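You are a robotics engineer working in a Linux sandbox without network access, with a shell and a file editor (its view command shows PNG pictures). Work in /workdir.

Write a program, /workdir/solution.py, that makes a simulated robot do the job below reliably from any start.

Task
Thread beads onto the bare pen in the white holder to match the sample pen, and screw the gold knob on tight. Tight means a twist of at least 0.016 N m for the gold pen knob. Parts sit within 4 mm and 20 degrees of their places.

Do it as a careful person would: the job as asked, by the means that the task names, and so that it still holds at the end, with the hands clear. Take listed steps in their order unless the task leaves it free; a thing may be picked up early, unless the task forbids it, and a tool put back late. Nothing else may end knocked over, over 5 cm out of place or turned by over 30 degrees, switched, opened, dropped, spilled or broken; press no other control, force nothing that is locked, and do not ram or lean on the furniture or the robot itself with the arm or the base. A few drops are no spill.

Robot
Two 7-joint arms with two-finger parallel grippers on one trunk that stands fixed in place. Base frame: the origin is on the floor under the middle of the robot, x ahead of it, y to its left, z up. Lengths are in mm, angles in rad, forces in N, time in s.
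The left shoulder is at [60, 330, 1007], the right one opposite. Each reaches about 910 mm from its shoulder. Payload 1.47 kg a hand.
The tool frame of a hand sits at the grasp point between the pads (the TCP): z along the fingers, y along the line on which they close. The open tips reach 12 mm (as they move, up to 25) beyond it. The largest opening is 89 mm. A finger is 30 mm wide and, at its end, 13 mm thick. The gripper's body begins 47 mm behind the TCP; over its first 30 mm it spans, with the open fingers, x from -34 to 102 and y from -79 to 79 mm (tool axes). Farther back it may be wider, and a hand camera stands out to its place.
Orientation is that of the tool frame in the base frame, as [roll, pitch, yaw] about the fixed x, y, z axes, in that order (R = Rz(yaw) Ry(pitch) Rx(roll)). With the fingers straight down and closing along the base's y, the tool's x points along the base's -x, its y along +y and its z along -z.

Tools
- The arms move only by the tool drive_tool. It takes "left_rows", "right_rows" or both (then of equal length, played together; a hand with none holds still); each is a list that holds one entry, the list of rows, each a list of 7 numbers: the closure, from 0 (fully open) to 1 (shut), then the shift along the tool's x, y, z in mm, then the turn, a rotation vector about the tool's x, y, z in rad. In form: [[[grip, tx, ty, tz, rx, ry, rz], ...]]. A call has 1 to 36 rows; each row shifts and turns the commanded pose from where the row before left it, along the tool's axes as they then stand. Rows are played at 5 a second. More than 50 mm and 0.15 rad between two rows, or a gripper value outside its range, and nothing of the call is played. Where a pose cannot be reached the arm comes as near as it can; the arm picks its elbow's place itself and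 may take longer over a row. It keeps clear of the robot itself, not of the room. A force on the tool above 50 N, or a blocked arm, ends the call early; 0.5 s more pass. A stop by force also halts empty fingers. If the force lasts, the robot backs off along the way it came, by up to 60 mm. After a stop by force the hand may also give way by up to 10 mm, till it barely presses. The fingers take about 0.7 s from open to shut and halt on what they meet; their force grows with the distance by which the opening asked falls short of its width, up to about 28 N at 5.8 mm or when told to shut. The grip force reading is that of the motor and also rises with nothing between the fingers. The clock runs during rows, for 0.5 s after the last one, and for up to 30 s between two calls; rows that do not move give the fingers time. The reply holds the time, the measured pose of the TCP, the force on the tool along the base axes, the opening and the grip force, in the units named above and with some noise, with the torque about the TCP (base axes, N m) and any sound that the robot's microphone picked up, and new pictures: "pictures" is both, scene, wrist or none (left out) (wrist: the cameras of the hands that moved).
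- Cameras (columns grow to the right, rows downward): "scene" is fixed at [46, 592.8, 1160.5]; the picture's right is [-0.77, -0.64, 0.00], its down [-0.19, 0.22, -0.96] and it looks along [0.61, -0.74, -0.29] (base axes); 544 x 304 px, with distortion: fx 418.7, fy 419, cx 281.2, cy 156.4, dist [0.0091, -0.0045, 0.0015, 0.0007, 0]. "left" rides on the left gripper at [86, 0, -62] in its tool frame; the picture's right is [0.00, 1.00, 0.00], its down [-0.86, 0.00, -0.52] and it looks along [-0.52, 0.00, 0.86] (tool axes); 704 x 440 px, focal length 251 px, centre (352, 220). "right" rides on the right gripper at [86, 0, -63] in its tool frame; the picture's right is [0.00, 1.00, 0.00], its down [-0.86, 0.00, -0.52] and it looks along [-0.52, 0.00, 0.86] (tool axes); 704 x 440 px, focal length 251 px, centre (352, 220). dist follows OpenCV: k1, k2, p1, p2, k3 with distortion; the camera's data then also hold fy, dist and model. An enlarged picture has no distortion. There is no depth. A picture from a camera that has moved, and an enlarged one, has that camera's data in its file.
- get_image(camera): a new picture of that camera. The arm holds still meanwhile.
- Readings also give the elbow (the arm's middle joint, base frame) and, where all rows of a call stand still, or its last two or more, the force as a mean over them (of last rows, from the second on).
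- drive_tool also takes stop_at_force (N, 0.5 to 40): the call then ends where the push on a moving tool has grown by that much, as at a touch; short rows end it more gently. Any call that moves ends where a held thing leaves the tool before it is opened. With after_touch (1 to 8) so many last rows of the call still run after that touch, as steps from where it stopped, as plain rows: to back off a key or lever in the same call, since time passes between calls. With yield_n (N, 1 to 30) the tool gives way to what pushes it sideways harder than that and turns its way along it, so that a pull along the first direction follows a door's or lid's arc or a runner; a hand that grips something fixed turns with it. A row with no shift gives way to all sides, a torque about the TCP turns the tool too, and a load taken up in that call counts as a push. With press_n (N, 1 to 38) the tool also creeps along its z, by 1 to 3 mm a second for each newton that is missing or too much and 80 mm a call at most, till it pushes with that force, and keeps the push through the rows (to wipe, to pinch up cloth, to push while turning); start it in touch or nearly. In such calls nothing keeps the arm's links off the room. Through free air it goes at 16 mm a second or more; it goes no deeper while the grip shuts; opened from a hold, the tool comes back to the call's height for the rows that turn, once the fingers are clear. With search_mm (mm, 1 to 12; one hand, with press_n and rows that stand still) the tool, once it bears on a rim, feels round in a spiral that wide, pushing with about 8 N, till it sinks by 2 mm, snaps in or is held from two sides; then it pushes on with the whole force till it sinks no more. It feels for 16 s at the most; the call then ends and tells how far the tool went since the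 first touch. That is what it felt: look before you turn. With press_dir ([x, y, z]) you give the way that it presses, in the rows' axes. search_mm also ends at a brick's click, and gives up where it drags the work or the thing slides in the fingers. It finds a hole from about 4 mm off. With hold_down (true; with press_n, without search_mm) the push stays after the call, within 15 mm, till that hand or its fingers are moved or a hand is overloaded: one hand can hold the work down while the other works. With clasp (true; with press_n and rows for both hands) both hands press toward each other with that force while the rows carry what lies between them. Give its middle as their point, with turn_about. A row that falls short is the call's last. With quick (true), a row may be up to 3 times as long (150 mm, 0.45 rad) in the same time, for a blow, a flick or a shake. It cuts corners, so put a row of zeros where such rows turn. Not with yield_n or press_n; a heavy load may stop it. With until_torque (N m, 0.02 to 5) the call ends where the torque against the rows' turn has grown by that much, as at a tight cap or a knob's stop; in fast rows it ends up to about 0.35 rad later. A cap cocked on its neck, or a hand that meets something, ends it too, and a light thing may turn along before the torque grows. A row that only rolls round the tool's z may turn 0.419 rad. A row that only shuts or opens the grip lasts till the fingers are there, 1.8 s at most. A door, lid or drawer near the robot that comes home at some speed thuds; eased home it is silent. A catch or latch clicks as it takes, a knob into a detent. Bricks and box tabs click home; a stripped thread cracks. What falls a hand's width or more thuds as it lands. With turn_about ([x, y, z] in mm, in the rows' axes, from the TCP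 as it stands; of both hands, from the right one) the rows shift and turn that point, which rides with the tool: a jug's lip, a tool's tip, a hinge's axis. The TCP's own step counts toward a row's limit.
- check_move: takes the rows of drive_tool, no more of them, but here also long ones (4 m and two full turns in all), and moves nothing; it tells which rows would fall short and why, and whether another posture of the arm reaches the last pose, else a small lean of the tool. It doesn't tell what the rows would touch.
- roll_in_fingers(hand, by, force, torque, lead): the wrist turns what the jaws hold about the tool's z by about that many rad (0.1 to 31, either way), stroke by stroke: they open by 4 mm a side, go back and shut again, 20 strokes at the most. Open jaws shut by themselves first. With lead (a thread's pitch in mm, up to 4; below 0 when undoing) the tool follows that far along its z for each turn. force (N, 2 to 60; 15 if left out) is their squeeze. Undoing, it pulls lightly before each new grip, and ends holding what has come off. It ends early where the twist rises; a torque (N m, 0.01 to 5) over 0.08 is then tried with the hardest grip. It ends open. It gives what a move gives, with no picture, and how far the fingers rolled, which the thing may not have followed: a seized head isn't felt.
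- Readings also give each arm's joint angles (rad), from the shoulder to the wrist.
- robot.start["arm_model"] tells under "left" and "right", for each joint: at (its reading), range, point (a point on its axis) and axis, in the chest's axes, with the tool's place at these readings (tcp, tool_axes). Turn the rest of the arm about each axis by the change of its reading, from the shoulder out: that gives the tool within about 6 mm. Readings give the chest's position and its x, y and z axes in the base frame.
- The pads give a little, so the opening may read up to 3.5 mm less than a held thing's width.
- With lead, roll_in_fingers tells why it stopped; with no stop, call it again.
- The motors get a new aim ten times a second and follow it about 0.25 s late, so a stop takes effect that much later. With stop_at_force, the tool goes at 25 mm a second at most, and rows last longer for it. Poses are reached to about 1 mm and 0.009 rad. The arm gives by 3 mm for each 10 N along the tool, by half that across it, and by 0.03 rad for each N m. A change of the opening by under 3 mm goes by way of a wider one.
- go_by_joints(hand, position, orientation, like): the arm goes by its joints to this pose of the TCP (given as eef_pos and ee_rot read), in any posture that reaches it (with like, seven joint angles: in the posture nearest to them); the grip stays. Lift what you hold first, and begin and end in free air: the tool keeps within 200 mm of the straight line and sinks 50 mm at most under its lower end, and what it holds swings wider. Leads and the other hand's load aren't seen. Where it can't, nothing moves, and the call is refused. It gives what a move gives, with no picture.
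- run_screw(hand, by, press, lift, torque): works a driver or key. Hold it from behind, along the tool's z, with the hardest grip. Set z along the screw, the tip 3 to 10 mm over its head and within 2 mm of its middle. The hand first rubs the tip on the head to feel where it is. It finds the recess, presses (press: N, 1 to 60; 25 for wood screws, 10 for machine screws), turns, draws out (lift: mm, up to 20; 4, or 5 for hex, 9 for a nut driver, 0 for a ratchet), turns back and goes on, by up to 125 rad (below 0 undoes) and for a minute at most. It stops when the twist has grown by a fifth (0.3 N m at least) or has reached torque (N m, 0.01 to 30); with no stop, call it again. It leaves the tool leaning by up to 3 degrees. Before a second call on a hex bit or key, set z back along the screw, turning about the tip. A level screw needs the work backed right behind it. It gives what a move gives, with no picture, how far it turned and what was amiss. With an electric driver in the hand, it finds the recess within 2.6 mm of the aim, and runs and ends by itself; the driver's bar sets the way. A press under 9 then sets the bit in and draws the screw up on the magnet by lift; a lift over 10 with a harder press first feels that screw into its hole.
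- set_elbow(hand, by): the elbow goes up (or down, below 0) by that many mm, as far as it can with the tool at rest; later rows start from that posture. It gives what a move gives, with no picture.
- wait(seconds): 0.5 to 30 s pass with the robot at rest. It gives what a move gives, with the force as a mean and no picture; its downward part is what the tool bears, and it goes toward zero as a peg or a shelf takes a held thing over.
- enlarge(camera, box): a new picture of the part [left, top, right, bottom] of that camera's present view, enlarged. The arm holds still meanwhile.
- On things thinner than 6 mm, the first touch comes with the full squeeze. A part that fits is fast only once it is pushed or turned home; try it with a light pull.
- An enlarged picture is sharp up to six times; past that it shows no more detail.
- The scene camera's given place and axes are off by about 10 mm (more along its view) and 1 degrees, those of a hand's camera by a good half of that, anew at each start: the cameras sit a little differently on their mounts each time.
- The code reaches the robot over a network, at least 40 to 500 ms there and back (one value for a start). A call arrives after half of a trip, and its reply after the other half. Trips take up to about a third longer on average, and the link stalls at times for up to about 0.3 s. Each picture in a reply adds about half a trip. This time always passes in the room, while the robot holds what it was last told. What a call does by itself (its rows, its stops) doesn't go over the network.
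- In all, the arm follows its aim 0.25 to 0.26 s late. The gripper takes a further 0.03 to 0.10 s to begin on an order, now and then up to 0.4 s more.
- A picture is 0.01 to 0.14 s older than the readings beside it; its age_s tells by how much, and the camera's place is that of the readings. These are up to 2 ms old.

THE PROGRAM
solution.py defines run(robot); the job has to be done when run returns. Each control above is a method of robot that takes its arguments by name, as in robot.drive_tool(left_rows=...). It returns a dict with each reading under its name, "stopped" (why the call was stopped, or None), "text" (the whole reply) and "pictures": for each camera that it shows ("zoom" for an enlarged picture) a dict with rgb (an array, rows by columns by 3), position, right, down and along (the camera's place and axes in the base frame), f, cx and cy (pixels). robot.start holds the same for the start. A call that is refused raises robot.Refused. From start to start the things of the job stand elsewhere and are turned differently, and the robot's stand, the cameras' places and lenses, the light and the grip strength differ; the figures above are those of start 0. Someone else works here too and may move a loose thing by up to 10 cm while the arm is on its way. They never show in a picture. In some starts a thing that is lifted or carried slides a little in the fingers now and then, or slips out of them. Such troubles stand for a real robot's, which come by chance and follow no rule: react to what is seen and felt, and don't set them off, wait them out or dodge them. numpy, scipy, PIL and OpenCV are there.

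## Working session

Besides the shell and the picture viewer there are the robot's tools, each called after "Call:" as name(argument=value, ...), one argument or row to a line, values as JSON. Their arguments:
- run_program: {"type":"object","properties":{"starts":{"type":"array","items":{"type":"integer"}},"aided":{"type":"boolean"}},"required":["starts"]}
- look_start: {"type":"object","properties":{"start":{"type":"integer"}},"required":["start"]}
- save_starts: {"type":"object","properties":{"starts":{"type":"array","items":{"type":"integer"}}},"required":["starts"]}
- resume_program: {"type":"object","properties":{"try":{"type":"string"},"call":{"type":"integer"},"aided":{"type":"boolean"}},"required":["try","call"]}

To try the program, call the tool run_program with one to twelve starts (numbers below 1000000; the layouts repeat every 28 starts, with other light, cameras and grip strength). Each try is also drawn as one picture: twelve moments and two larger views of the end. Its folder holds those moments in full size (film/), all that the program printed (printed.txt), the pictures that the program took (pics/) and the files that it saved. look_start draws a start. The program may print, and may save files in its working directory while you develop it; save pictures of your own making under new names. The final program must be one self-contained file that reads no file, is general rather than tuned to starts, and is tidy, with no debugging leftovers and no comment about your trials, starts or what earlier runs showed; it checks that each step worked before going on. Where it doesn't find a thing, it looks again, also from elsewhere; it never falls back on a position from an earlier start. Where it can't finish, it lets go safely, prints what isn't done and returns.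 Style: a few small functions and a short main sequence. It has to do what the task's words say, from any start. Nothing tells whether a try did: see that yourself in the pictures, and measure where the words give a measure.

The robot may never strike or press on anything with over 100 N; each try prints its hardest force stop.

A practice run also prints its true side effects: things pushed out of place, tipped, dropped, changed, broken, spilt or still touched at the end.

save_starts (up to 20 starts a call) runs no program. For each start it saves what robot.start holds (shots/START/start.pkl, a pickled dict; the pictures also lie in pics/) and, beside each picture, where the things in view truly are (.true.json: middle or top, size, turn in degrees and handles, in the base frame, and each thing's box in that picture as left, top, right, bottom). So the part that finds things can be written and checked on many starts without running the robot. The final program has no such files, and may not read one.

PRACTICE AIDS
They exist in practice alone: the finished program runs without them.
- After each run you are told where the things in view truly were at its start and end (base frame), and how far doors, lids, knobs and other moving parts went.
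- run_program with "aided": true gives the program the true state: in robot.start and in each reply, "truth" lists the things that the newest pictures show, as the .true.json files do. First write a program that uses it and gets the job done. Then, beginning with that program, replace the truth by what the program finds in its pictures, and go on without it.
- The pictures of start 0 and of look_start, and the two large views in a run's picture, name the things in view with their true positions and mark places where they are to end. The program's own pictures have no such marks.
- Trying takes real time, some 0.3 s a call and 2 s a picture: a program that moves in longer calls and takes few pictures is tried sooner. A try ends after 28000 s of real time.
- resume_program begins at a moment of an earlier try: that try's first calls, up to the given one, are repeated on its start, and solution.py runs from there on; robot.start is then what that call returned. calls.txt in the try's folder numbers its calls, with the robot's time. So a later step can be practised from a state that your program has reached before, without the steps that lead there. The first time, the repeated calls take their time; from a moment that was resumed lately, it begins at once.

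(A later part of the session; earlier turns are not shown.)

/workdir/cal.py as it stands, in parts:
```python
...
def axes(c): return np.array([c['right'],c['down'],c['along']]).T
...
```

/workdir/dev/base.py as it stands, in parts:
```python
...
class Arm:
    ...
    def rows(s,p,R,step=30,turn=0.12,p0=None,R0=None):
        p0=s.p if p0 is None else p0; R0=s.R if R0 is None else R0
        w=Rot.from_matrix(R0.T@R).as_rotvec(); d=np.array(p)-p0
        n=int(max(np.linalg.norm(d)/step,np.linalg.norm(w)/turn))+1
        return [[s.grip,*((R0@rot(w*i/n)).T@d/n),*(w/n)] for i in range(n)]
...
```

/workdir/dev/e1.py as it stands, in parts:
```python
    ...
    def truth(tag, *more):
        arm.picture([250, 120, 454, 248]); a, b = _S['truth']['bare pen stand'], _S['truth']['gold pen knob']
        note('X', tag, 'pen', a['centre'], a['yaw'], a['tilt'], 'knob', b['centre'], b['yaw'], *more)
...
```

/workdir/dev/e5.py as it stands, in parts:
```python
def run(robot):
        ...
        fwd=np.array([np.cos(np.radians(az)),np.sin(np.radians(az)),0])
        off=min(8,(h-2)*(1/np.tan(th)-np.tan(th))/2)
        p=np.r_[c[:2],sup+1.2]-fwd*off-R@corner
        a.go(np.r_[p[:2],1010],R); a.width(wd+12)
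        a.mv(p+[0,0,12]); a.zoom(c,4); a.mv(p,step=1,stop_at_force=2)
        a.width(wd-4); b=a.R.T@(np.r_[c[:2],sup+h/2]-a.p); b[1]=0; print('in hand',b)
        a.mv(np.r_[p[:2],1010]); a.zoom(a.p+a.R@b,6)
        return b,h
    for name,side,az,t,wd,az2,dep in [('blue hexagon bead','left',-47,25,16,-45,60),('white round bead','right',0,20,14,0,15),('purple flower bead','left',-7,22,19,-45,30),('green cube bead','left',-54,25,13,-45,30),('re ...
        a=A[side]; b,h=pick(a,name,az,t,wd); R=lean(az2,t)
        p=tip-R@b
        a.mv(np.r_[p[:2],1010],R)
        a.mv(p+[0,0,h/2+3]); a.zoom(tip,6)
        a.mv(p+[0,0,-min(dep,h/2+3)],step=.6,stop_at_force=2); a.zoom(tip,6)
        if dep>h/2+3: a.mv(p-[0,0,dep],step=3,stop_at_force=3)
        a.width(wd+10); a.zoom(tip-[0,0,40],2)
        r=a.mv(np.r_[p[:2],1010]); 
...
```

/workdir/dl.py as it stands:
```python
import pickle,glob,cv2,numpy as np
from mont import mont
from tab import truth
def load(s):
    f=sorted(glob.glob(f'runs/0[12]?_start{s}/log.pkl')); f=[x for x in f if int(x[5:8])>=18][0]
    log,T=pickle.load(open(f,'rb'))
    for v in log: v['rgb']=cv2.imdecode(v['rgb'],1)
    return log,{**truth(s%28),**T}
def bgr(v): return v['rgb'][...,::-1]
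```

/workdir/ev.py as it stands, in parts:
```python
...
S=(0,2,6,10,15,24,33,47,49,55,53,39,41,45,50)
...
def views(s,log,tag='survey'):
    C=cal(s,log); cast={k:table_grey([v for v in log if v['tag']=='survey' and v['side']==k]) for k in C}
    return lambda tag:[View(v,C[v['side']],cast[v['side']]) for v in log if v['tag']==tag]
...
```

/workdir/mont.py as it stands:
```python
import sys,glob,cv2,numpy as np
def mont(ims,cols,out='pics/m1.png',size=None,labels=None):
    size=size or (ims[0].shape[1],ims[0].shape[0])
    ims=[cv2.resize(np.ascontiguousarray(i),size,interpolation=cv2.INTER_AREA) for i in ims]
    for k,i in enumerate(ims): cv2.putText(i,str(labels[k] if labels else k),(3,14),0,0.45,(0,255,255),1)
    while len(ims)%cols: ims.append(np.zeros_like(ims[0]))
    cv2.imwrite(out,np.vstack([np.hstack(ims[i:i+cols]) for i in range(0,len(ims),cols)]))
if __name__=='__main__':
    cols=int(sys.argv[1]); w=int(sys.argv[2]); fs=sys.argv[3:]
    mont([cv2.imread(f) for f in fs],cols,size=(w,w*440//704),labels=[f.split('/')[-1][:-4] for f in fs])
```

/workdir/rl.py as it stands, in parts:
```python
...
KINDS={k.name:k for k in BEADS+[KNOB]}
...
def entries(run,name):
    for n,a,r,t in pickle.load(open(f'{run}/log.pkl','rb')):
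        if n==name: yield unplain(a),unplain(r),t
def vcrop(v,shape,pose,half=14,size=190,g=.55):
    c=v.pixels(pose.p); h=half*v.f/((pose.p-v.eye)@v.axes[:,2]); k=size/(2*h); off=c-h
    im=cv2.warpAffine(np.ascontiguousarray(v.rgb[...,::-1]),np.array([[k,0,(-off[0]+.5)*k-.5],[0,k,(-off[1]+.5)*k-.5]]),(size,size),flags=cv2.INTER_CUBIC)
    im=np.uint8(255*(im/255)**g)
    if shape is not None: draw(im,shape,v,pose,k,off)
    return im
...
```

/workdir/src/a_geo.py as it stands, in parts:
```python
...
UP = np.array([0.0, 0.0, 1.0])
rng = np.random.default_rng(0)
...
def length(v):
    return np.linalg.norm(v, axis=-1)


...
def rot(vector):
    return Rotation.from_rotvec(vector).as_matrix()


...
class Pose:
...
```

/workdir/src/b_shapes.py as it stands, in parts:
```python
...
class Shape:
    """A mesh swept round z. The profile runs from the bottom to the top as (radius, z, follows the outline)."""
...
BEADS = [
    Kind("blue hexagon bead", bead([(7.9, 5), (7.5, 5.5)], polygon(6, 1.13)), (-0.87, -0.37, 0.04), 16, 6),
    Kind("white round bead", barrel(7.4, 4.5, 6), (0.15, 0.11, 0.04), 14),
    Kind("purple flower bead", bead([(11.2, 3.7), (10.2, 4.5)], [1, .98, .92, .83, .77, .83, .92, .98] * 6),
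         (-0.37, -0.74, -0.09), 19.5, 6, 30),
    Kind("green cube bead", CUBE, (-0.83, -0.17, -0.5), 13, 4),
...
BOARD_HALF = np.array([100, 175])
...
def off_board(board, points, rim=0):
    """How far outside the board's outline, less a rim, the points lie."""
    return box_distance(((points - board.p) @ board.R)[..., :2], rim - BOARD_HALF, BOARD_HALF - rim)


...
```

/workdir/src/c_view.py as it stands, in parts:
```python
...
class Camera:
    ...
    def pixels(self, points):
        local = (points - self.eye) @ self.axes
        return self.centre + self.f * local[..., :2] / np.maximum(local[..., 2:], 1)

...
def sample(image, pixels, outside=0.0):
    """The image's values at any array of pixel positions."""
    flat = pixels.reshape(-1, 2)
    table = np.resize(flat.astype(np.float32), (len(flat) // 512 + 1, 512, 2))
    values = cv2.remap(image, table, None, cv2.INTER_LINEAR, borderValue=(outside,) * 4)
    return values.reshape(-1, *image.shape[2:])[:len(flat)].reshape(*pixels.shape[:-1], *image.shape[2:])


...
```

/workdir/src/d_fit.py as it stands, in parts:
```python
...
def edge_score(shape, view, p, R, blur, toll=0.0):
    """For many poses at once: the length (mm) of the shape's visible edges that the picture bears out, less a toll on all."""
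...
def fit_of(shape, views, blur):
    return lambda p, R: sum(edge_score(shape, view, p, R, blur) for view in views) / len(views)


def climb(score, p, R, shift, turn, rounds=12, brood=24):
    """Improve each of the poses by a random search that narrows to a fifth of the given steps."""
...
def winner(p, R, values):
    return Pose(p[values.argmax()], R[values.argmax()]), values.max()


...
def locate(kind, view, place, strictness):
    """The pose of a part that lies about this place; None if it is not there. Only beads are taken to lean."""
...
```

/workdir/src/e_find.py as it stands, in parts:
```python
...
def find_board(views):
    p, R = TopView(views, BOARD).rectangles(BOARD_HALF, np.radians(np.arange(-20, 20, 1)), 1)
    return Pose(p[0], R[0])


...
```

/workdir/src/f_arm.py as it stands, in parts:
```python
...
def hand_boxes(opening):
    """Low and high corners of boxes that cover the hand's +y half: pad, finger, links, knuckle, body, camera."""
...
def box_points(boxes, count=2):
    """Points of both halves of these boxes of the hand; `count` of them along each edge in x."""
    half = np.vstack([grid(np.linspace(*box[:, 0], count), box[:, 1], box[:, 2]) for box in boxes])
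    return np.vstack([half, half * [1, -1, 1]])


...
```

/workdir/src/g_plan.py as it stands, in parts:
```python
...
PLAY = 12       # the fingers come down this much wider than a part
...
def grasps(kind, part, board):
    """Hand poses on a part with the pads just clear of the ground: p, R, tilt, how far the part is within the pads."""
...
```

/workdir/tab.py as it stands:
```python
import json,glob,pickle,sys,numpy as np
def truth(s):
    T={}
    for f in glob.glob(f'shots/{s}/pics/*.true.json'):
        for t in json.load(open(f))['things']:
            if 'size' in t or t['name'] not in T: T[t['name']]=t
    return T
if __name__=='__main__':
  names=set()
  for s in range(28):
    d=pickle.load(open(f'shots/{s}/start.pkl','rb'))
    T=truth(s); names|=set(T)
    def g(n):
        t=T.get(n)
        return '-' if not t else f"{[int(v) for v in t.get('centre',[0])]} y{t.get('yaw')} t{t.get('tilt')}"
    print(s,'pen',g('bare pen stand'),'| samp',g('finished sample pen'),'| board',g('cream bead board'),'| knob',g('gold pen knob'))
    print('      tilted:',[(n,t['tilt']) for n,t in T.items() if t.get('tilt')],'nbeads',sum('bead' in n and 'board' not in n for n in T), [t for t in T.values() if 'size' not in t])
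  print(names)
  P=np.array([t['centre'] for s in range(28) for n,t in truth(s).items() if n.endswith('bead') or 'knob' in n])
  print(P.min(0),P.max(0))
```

```bash
cd /workdir && grep -E 'find_pens|find_board' runs/023_start10/debug.txt | cut -c1-150; grep 'rod_tip ->' runs/023_start10/debug.txt | cut -c1-150;  grep -E 'find_pens|find_board' runs/023_start27/debug.txt | cut -c1-150; grep 'rod_tip ->' runs/023_start27/debug.txt | cut -c1-150; python - <<'E'
import cv2,glob,numpy as np
ims=[]
for s in (10,27):
    for c in ('left','right','scene'):
        im=cv2.imread(glob.glob(f'shots/{s}/pics/*{c}.png')[0]); ims.append(cv2.resize(im,(528,330)))
cv2.imwrite('pics/m1.png',np.vstack([np.hstack(ims[:3]),np.hstack(ims[3:])]))
E
```

```text
[34 55s]   find_board -> [609.5  36.  758. ] ax[0. 0. 1.] 
[34 55s]   find_pens -> [709.55  20.42 757.12] ax[ 0.24 -0.    0.97] [660.99 -94.09 757.03] ax[ 0.   -0.01  1.  ] 
[60 118s]   rod_tip -> [750.1   21.16 923.21] TRUE [731.0, 20.0, 841.0] tilt 14
[91 160s]   rod_tip -> [749.61  21.56 924.39] TRUE [731.0, 20.0, 841.0] tilt 13
[122 208s]   rod_tip -> [749.48  21.33 924.7 ] TRUE [731.0, 20.0, 841.0] tilt 13
[160 264s]   rod_tip -> [749.92  21.25 925.02] TRUE [731.0, 20.0, 841.0] tilt 13
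[191 309s]   rod_tip -> None TRUE [731.0, 20.0, 841.0] tilt 13
[198 318s]   rod_tip -> [749.94  21.34 924.28] TRUE [731.0, 20.0, 841.0] tilt 13
[243 388s]   rod_tip -> [749.76  21.51 924.37] TRUE [731.0, 20.0, 841.0] tilt 13
[274 435s]   rod_tip -> [749.73  21.72 924.65] TRUE [731.0, 20.0, 841.0] tilt 13
[305 478s]   rod_tip -> [749.07  21.81 925.7 ] TRUE [731.0, 20.0, 841.0] tilt 13
[34 57s]   find_board -> [549.5 -78.  758. ] ax[0. 0. 1.] 
[34 57s]   find_pens -> [ 487.79 -259.52  756.15] ax[ 0.02 -0.2   0.98] [ 605.97 -205.2   756.8 ] ax[ 0.   -0.01  1.  ] 
[298 492s]   find_board -> [549.5 -78.  758. ] ax[0. 0. 1.] 
[298 492s]   find_pens -> [ 487.81 -266.42  755.66] ax[ 0.01 -0.19  0.98] [ 605.99 -204.8   756.8 ] ax[ 0.   -0.02  1.  ] 
[111 202s]   rod_tip -> [ 491.32 -293.25  925.78] TRUE [489.0, -276.0, 842.0] tilt 11
[146 261s]   rod_tip -> [ 490.87 -292.75  925.48] TRUE [490.0, -277.0, 842.0] tilt 10
[183 315s]   rod_tip -> [ 490.28 -296.71  925.38] TRUE [489.0, -282.0, 841.0] tilt 10
[225 383s]   rod_tip -> [ 488.04 -293.84  926.31] TRUE [489.0, -282.0, 841.0] tilt 10
[304 512s]   rod_tip -> [ 490.41 -295.96  924.79] TRUE [489.0, -282.0, 841.0] tilt 10
[342 568s]   rod_tip -> [ 491.24 -296.26  925.54] TRUE [490.0, -283.0, 841.0] tilt 9
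[373 617s]   rod_tip -> [ 492.35 -296.49  925.53] TRUE [491.0, -284.0, 841.0] tilt 8
[404 663s]   rod_tip -> [ 492.08 -296.57  925.56] TRUE [491.0, -284.0, 841.0] tilt 8
```

View /workdir/pics/m1.png

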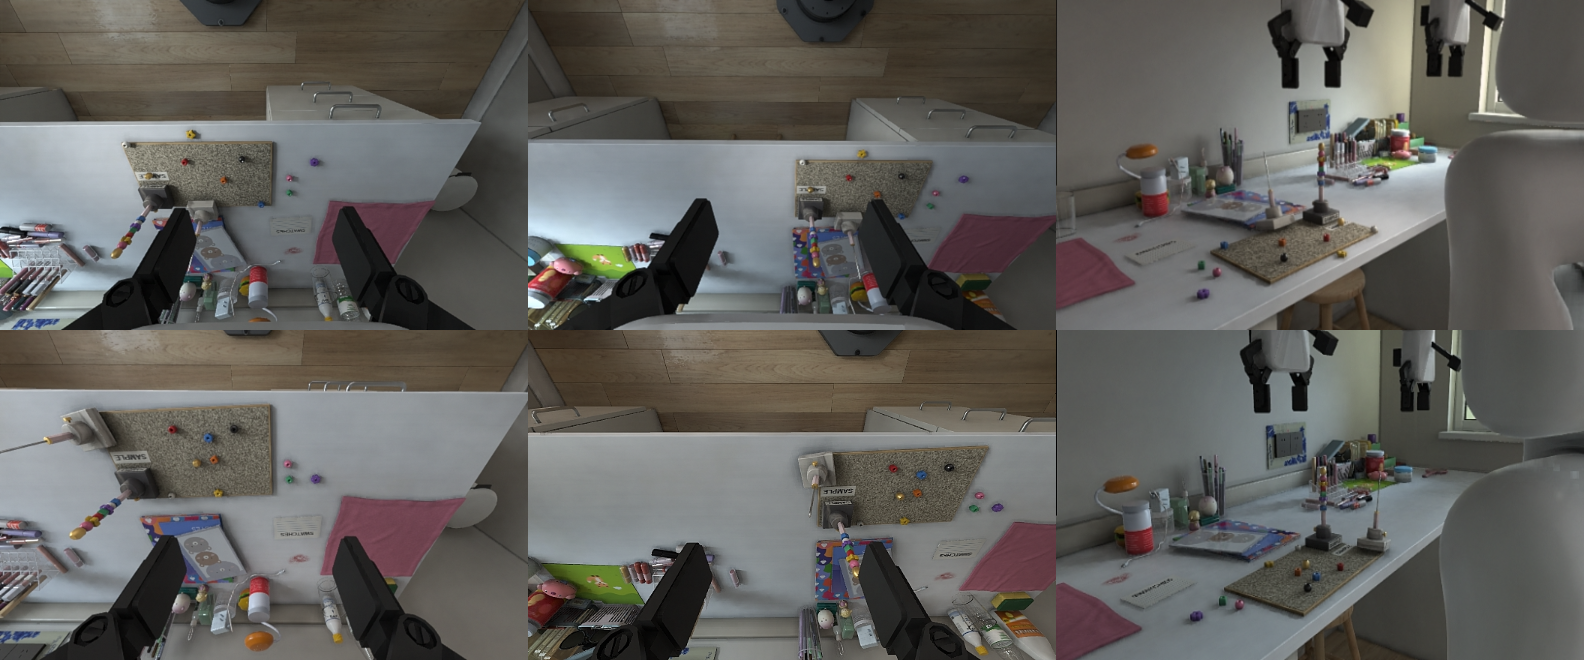

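```bash
cd /workdir && cat ev.py | head -20; cat > z16.py <<'E'
from rl import *
import sol as S
E
cat > z16.py <<'E'
from rl import *
import ev
K=KINDS['white round bead']; rows=[]; ims=[]; L=[]
for run in sorted(glob.glob('runs/02[23]_*')):
    seen=[]
    for a,r,t in entries(run,'locate'):
        k,v,p=a[:3]
        if k is not K: continue
        key=np.r_[p[:2],v.eye]
        if any(abs(key-o).max()<6 for o in seen): continue
        seen.append(key)
        pose=locate(k,v,p,0.5)
        if pose is None: continue
        val=edge_score(k.shape,v,pose.p[None],pose.R[None],1)[0]/k.shape.radius
        ring=np.exp(2j*np.pi*np.arange(48)/48); e=v.axes[:,:2]
        def at(f): return sample(v.light,v.pixels(pose.p+f*7.4*np.c_[ring.real,ring.imag]@e.T),np.nan).mean(-1)
        true=length(pose.p[:2]-np.array(t['centre'][:2]))<8
        rows.append((true,val,run[-7:],v.n,np.nanmedian(at(.75)),np.nanmedian(at(1.15)),np.nanmedian(at(1.8)),np.nanpercentile(at(1.15),15),np.nanpercentile(at(.75),15)))
        if not true or val<6: ims.append(vcrop(v,k.shape,pose,18,140,.8)); L.append(f'{int(true)} {val:.1f}')
for r in sorted(rows): 
    if not r[0] or r[1]<7.2: print(int(r[0]),f'{r[1]:.1f}',r[2],r[3],np.round(r[4:],2))
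T=np.array([r[4:] for r in rows if r[0]]); print(T.min(0),T.max(0))
mont(ims[:50],10,labels=L)
E
python z16.py
```

```text
import os; os.environ['OMP_NUM_THREADS']='1'; os.environ['OPENBLAS_NUM_THREADS']='1'
import glob,time,sys
from dl import *
NOTES=[]
def note(*a): NOTES.append(a)
for f in sorted(glob.glob('src/*.py')): exec(compile(open(f).read(),f,'exec'))
np.set_printoptions(precision=2,suppress=True,linewidth=170); cv2.setNumThreads(1)
def cal(s,log,fresh=False):
    f=f'cache/cal6_{s}.pkl'; os.makedirs('cache',exist_ok=True)
    if fresh or not os.path.exists(f):
        pickle.dump({side:calibrate([v for v in log if v['tag']=='survey' and v['side']==side]) for side in('left','right')},open(f,'wb'))
    return pickle.load(open(f,'rb'))
def draw(im,shape,view,pose,k=1,off=(0,0),col=(0,255,0)):
    sight=pose.R.T@(view.eye-pose.p)
    front,back=(sight@side.T>(side*shape.ends[:,0]).sum(1) for side in shape.sides)
    px=view.pixels(pose.p+shape.ends[(front!=back)|(front&shape.crease)]@pose.R.T)
    for q in ((px.mean(1)-off+.5)*k-.5): cv2.circle(im,tuple(np.int32(q*16).tolist()),10,col,-1,cv2.LINE_AA,4)
def crop(v,view,shape,pose,half=14,size=190):
    c=view.pixels(pose.p); h=half*view.f/((pose.p-view.eye)@view.axes[:,2]); k=size/(2*h); off=c-h
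    im=cv2.warpAffine(np.ascontiguousarray(bgr(v)),np.array([[k,0,(-off[0]+.5)*k-.5],[0,k,(-off[1]+.5)*k-.5]]),(size,size),flags=cv2.INTER_CUBIC)
0 3.3 start15 186 [ 0.12  0.12  0.07  0.06 -1.39]
0 3.4 start15 609 [ 0.07  0.05  0.04 -1.36 -1.44]
0 3.4 start15 107 [ 0.19  0.2   0.21 -0.75 -0.88]
0 3.5 start15 89 [ 0.19  0.18  0.19 -1.02 -0.36]
0 3.5 start15 374 [-0.54 -0.44 -0.47 -0.88 -0.75]
0 3.7 start24 178 [ 0.03  0.03  0.03 -1.03 -0.73]
0 3.7 start24 162 [ 0.01  0.01  0.01 -0.93 -0.99]
0 3.7 start15 191 [ 0.27 -0.03 -0.03 -0.03  0.13]
0 3.7 start24 170 [ 0.09  0.09  0.09 -0.89 -0.66]
0 3.8 start24 202 [ 0.04  0.04  0.03 -0.53 -0.84]
0 3.8 start15 922 [0.34 0.04 0.04 0.03 0.24]
0 3.9 start24 154 [ 0.01  0.01  0.01 -1.11 -0.8 ]
0 3.9 start15 81 [ 0.1   0.09  0.11 -0.84 -0.63]
0 4.0 start24 145 [ 0.3   0.3   0.28 -0.74 -0.8 ]
0 4.0 start15 599 [ 0.12  0.12  0.09 -0.29 -1.36]
0 4.0 start15 555 [-0.05  0.04  0.01 -0.66 -1.67]
0 4.2 start15 443 [ 0.07  0.1   0.05 -0.47 -1.61]
0 4.6 start15 927 [-0.1   0.29  0.28 -1.35 -1.39]
0 4.9 start15 260 [ 0.06  0.08  0.08 -0.32 -1.38]
0 5.0 start15 84 [ 0.07  0.12  0.12 -0.3  -1.43]
0 5.1 start24 149 [-0.1  -0.05 -0.08 -0.43 -1.59]
0 5.1 start15 498 [ 0.19  0.18  0.19 -0.43 -0.24]
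0 5.2 start15 96 [ 0.19  0.18  0.19 -0.61 -0.29]
0 5.2 start15 196 [ 0.05  0.04  0.02 -1.58 -1.7 ]
0 5.8 start24 158 [ 0.03  0.03  0.02 -0.62 -0.46]
1 4.4 start15 109 [-0.43 -0.02  0.06 -0.34 -1.22]
1 4.9 start15 176 [ 0.22 -0.41 -0.15 -0.94 -0.2 ]
1 5.0 start15 317 [-0.29 -0.42 -0.15 -1.04 -0.52]
1 6.5 start20 134 [-0.56 -0.08  0.03 -1.03 -0.68]
1 6.6 start20 62 [-0.33  0.01  0.13 -1.05 -0.56]
1 6.7 start14 62 [-0.2  -1.12 -0.75 -1.3  -0.38]
1 6.9 start10 76 [-0.05  0.01  0.19 -0.69 -0.28]
1 6.9 start15 97 [-0.25 -0.25 -0.08 -1.34 -0.46]
1 6.9 start10 142 [-0.05 -0.03  0.17 -0.74 -0.31]
1 6.9 start15 86 [ 0.08 -0.53 -0.24 -1.16 -0.37]
1 6.9 start21 94 [ 0.34 -0.05  0.24 -0.94  0.11]
1 7.0 start21 76 [ 0.46  0.46  0.6  -0.75 -0.21]
1 7.0 start14 82 [-0.08 -1.   -0.65 -1.17 -0.23]
1 7.1 start21 105 [ 0.36  0.39  0.52 -0.87 -0.3 ]
1 7.1 start24 78 [ 0.05  0.07  0.16 -0.94 -0.62]
1 7.1 start24 74 [ 0.5   0.12  0.33 -0.67  0.3 ]
1 7.1 start21 127 [ 0.21  0.21  0.31 -1.19 -0.49]
[-0.87 -1.61 -1.23 -2.11 -1.22] [ 0.65  0.63  0.74 -0.34  0.3 ]
```

View /workdir/pics/m1.png

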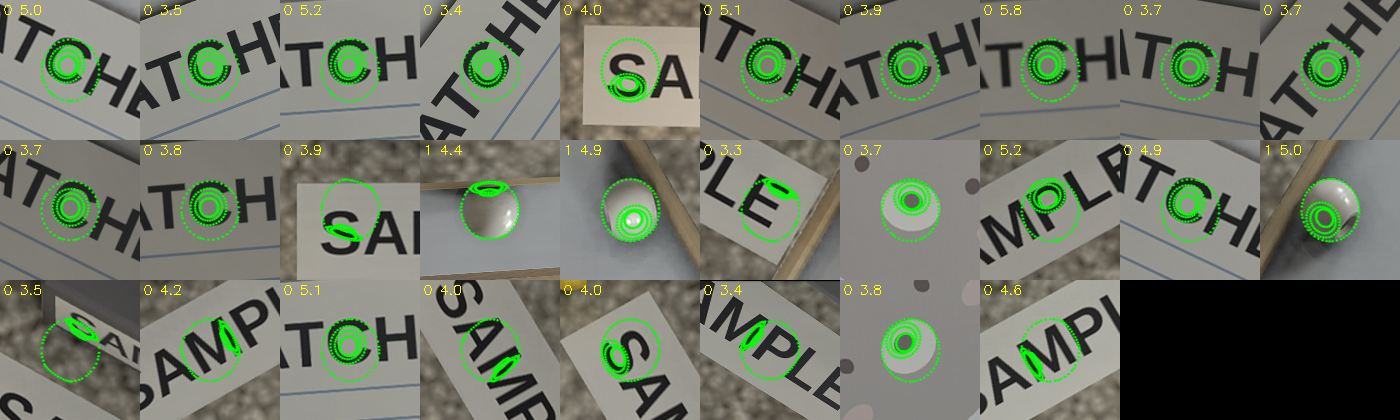

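```bash
cd /workdir && cat dl.py | head -30; cat t10.py | head -30; cat > z17.py <<'E'
from rl import *
import copy
rows={}
for run in sorted(glob.glob('runs/02[23]_*')):
    for a,r,t in entries(run,'locate'):
        k,v,p=a[:3]
        pose=r
        if r is None:
            if rng.random()>0.35: continue
            pose=locate(k,v,p,0.4)
        if pose is None: continue
        sh=copy.copy(k.shape); sh.crease=sh.crease&False
        val=edge_score(k.shape,v,pose.p[None],pose.R[None],1)[0]/k.shape.radius
        out=edge_score(sh,v,pose.p[None],pose.R[None],1)[0]/k.shape.radius
        true=length(pose.p[:2]-np.array(t['centre'][:2]))<8
        rows.setdefault((k.name,bool(true)),[]).append((out,val))
for key in sorted(rows):
    a=np.array(rows[key]); s=np.sort(a[:,0])
    print(key,len(a),'outline',s[:6] if key[1] else s[-8:],'med',np.median(s).round(1),'total',np.sort(a[:,1])[:3] if key[1] else np.sort(a[:,1])[-3:])
E
python z17.py
```

```text
import pickle,glob,cv2,numpy as np
from mont import mont
from tab import truth
def load(s):
    f=sorted(glob.glob(f'runs/0[12]?_start{s}/log.pkl')); f=[x for x in f if int(x[5:8])>=18][0]
    log,T=pickle.load(open(f,'rb'))
    for v in log: v['rgb']=cv2.imdecode(v['rgb'],1)
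    return log,{**truth(s%28),**T}
def bgr(v): return v['rgb'][...,::-1]
from ev import *
Q={}
ims=[]
for s in S[int(sys.argv[1])::2]:
    log,T=load(s); W=views(s,log); V=W('survey'); t=time.time()
    P=find_pens(V,COLLAR_Z,None); P2=find_pens(V,COLLAR_Z,P); print(length(P2[0].p-P[0].p).round(1),length(P2[1].p-P[1].p).round(1),end=" "); Q[s]=[(p.p,p.R) for p in P]
    o=[]
    for p,n,h in zip(P,('bare pen stand','finished sample pen'),(86,None)):
        c=np.array(T[n]['centre']); h=T[n]['size'][2]/2
        o.append(f"{p.p+h*p.axis-c} tilt {np.degrees(np.arccos(p.axis[2])):.1f}/{T[n]['tilt']}")
    print(s,o,'%.1f'%(time.time()-t),flush=True)
pickle.dump(Q,open(f'cache/pens{sys.argv[1]}.pkl','wb'))
('blue hexagon bead', False) 8 outline [2.67 2.68 2.68 2.71 2.73 2.73 2.77 2.79] med 2.7 total [5.83 5.88 5.89]
('blue hexagon bead', True) 61 outline [2.21 2.37 2.37 2.6  3.19 3.26] med 4.5 total [6.68 6.88 7.13]
('gold knob', True) 41 outline [2.4  2.77 2.89 2.91 3.19 3.21] med 4.8 total [2.7  2.91 3.3 ]
('green cube bead', True) 55 outline [3.18 3.41 3.44 3.45 3.49 3.54] med 3.9 total [6.95 6.96 6.97]
('pink round bead', False) 16 outline [1.36 1.41 1.43 1.45 1.47 1.49 1.54 1.59] med 1.4 total [1.49 1.54 1.59]
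('pink round bead', True) 37 outline [3.88 3.97 3.99 4.01 4.05 4.1 ] med 4.3 total [3.88 5.21 5.54]
('purple flower bead', True) 52 outline [2.7  2.91 3.06 3.14 3.15 3.16] med 3.7 total [6.55 6.57 6.68]
('red barrel bead', True) 41 outline [3.5  3.95 4.04 4.14 4.16 4.21] med 4.5 total [6.96 7.06 7.11]
('white round bead', False) 43 outline [2.05 2.06 2.06 2.07 2.07 2.08 2.1  2.26] med 1.7 total [5.74 5.74 5.78]
('white round bead', True) 70 outline [2.68 2.76 2.81 2.92 2.93 3.  ] med 3.5 total [4.33 4.89 4.9 ]
('yellow star bead', True) 51 outline [3.4  3.57 3.71 3.73 3.8  3.8 ] med 4.6 total [7.96 8.53 8.64]
```

```bash
cd /workdir && cat > z17.py <<'E'
from rl import *
import copy
ims=[];L=[]
for run in sorted(glob.glob('runs/02[23]_*')):
    for a,r,t in entries(run,'locate'):
        k,v,p=a[:3]
        pose=r
        if pose is None: continue
        sh=copy.copy(k.shape); sh.crease=sh.crease&False
        val=edge_score(k.shape,v,pose.p[None],pose.R[None],1)[0]/k.shape.radius
        out=edge_score(sh,v,pose.p[None],pose.R[None],1)[0]/k.shape.radius
        true=length(pose.p[:2]-np.array(t['centre'][:2]))<8
        if out<2.95 and len(ims)<30: ims.append(vcrop(v,k.shape,pose,18,140,.8)); L.append(f'{int(true)} {out:.1f} {val:.1f}'); print(run,v.n,k.name,a[3:],true,round(out,1),round(val,1))
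mont(ims[:50],10,labels=L)
E
python z17.py
```

```text
runs/022_start0 98 purple flower bead [] True 2.7 6.6
runs/022_start0 301 gold knob [] True 2.8 2.9
runs/022_start0 455 gold knob [] True 2.9 3.5
runs/022_start0 468 gold knob [] True 2.4 2.7
runs/022_start10 310 gold knob [] True 2.9 4.3
runs/022_start14 464 pink round bead [] False 1.6 1.6
runs/022_start14 468 pink round bead [] False 1.3 1.3
runs/022_start14 472 pink round bead [] False 1.4 1.4
runs/022_start14 480 pink round bead [] False 1.5 1.5
runs/022_start14 484 pink round bead [] False 1.4 1.4
runs/022_start14 492 pink round bead [] False 1.5 1.5
runs/022_start14 499 pink round bead [] False 1.4 1.4
runs/022_start14 506 pink round bead [] False 1.4 1.4
runs/022_start14 510 pink round bead [] False 1.2 1.2
runs/022_start14 519 pink round bead [] False 0.9 0.9
runs/022_start14 523 pink round bead [] False 1.0 1.0
runs/022_start14 531 pink round bead [] False 1.4 1.4
runs/022_start14 535 pink round bead [] False 1.2 1.2
runs/022_start14 539 pink round bead [] False 1.3 1.3
runs/022_start14 547 pink round bead [] False 1.5 1.5
runs/022_start14 551 pink round bead [] False 1.1 1.1
runs/022_start15 84 white round bead [] False 1.9 5.0
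runs/022_start15 89 white round bead [] False 2.3 2.3
runs/022_start15 96 white round bead [] False 2.1 5.2
runs/022_start15 103 white round bead [] False 2.1 5.1
runs/022_start15 111 white round bead [] False 2.0 5.0
runs/022_start15 119 white round bead [] False 2.0 5.1
runs/022_start15 127 white round bead [] False 2.0 5.0
runs/022_start15 135 white round bead [] False 2.0 5.2
runs/022_start15 142 white round bead [] False 2.0 5.1
```

View /workdir/pics/m1.png

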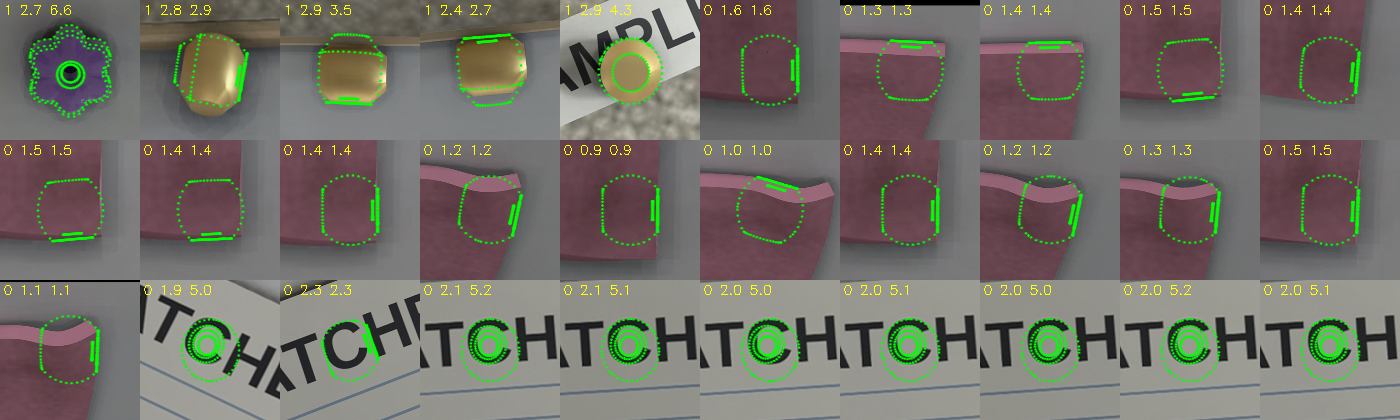

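```bash
cd /workdir && sed -i "s/runs\/02\[23\]_\*/runs\/02[23]_*/; s/if out<2.95 and len(ims)<30/if out<2.95 and len(ims)<30 and ('023' in run or 'blue' in k.name)/" z17.py && python z17.py
```

```text
runs/022_start24 33 blue hexagon bead [] True 2.6 7.9
runs/022_start7 33 blue hexagon bead [] True 2.4 7.1
runs/022_start7 106 blue hexagon bead [] True 2.2 6.9
runs/022_start7 144 blue hexagon bead [] True 2.4 6.7
runs/022_start7 235 blue hexagon bead [] False 2.7 5.2
runs/022_start7 270 blue hexagon bead [] False 2.7 5.4
runs/022_start7 278 blue hexagon bead [] False 2.7 5.8
runs/022_start7 287 blue hexagon bead [] False 2.8 5.9
runs/022_start7 296 blue hexagon bead [] False 2.8 5.7
runs/022_start7 305 blue hexagon bead [] False 2.7 5.9
runs/022_start7 312 blue hexagon bead [] False 2.7 5.8
runs/022_start7 321 blue hexagon bead [] False 2.7 5.6
runs/023_start15 109 white round bead [0.7] True 2.8 4.3
runs/023_start15 487 white round bead [0.75] False 1.9 4.9
runs/023_start15 604 white round bead [0.87] False 1.3 5.3
```

View /workdir/pics/m1.png

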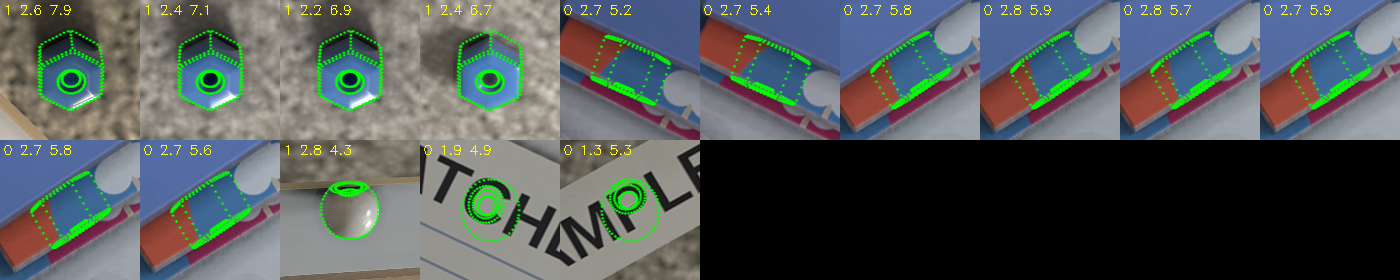

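```bash
cd /workdir && sed -n 20,40p ev.py; cat > t17.py <<'E'
from ev import *
ang=np.arange(240)*2*np.pi/240
outline=1/np.max(abs(np.c_[np.cos(ang),np.sin(ang)])/BOARD_HALF,1)
SH=Shape([(1,-8,1),(1,0,1),(0.9,0,1)],outline,9,False)
for s in S[int(sys.argv[1])::2]:
    log,T=load(s); W=views(s,log); V=W('survey'); t=time.time()
    b=find_board(V); tr=T['cream bead board']
    b2,val=winner(*climb(fit_of(SH,V,1),b.p[None],b.R[None],[1,1,0],[0,0,0.006]))
    f=lambda b:(np.r_[b.p[:2]-tr['centre'][:2],(np.degrees(np.arctan2(b.R[1,0],b.R[0,0]))-tr['yaw']+45)%90-45]).round(1)
    print(s,f(b),f(b2),round(val),'%.1f'%(time.time()-t),flush=True)
E
(python t17.py 0 > o0.txt & python t17.py 1 > o1.txt; wait); cat o0.txt o1.txt
```

```text
    im=cv2.warpAffine(np.ascontiguousarray(bgr(v)),np.array([[k,0,(-off[0]+.5)*k-.5],[0,k,(-off[1]+.5)*k-.5]]),(size,size),flags=cv2.INTER_CUBIC)
    im=np.uint8(255*(im/255)**.7); draw(im,shape,view,pose,k,off); return im
S=(0,2,6,10,15,24,33,47,49,55,53,39,41,45,50)
tn=lambda n: n+' bead' if n!='gold knob' else 'gold pen knob'
def views(s,log,tag='survey'):
    C=cal(s,log); cast={k:table_grey([v for v in log if v['tag']=='survey' and v['side']==k]) for k in C}
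    return lambda tag:[View(v,C[v['side']],cast[v['side']]) for v in log if v['tag']==tag]
tn=lambda k: k.name if k is not KNOB else 'gold pen knob'
0 [-0.5  0.5  0. ] [-0.8  0.1 -0.2] 509 2.0
6 [-1.   0.5  0. ] [-0.3  0.4 -0.2] 512 1.9
15 [-1.  1.  0.] [-0.9  0.8 -0.1] 516 2.4
33 [-1.  1.  0.] [-0.1  0.3 -0.1] 472 1.9
49 [-1.5 -0.5  0. ] [-1.2 -0.2  0.1] 452 2.0
53 [ 1.  -0.5  0. ] [ 0.4 -0.5  0.4] 440 1.9
41 [0.5 1.  0. ] [0.5 1.6 0.1] 454 2.0
50 [0. 0. 0.] [-0.3 -0.1 -0. ] 499 1.9
2 [ 0.5  0.  -1. ] [ 0.3 -0.4 -0.4] 464 2.1
10 [-0.5  1.   0. ] [-0.4  1.  -0.1] 447 1.9
24 [1.  0.5 0. ] [ 0.4  0.4 -0.1] 464 2.4
47 [ 0.  -0.5  0. ] [-1.3 -0.5 -0.4] 401 1.9
55 [0. 1. 0.] [ 0.1  0.8 -0.7] 481 2.2
39 [1.5 0.  0. ] [ 0.6 -0.  -0.2] 518 1.9
45 [0. 2. 0.] [0.2 1.3 0. ] 485 2.3
```

```bash
cd /workdir && cat > t18.py <<'E'
from ev import *
T=truth(14)
for n in ('cream bead board','green cube bead','bare pen stand'): print(T[n])
b=T['cream bead board']; board=Pose(np.r_[b['centre'][:2],758.],rot(np.radians(b['yaw']+90)*UP))
g=T['green cube bead']; part=Pose(np.array([502.5,208.6,756.5]),rot(np.radians(g['yaw'])*UP)); k=BEADS[3]
p,R,tilt,hold=grasps(k,part,board)
for i in np.nonzero((tilt==0)&(hold>3))[0]:
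    tips=p[i]+box_points(hand_boxes(k.width+PLAY)[:2],9)@R[i].T
    print(R[i][:2,0],R[i].T@(part.p-p[i]),hold[i].round(1),off_board(board,tips).min().round(1))
E
python t18.py
```

```text
{'name': 'cream bead board', 'centre': [609.0, 54.0, 754.0], 'size': [350.0, 200.0, 8.0], 'yaw': -93.0, 'tilt': 0, 'foot_top_z': [750.0, 758.0], 'box': [157, 190, 356, 282]}
{'name': 'green cube bead', 'centre': [501.0, 208.0, 756.0], 'size': [13.0, 13.0, 13.0], 'yaw': 156.0, 'tilt': 0, 'foot_top_z': [750.0, 763.0], 'box': [337, 186, 346, 197]}
{'name': 'bare pen stand', 'centre': [607.0, 34.0, 844.0], 'size': [70.0, 70.0, 172.0], 'yaw': -93.0, 'tilt': 0, 'foot_top_z': [758.0, 930.0], 'box': [228, 227, 273, 278]}
[ 0.91 -0.41] [11.    0.   19.43] 4.0 4.1
[-0.91  0.41] [-11.    -0.    19.43] 4.0 4.1
```

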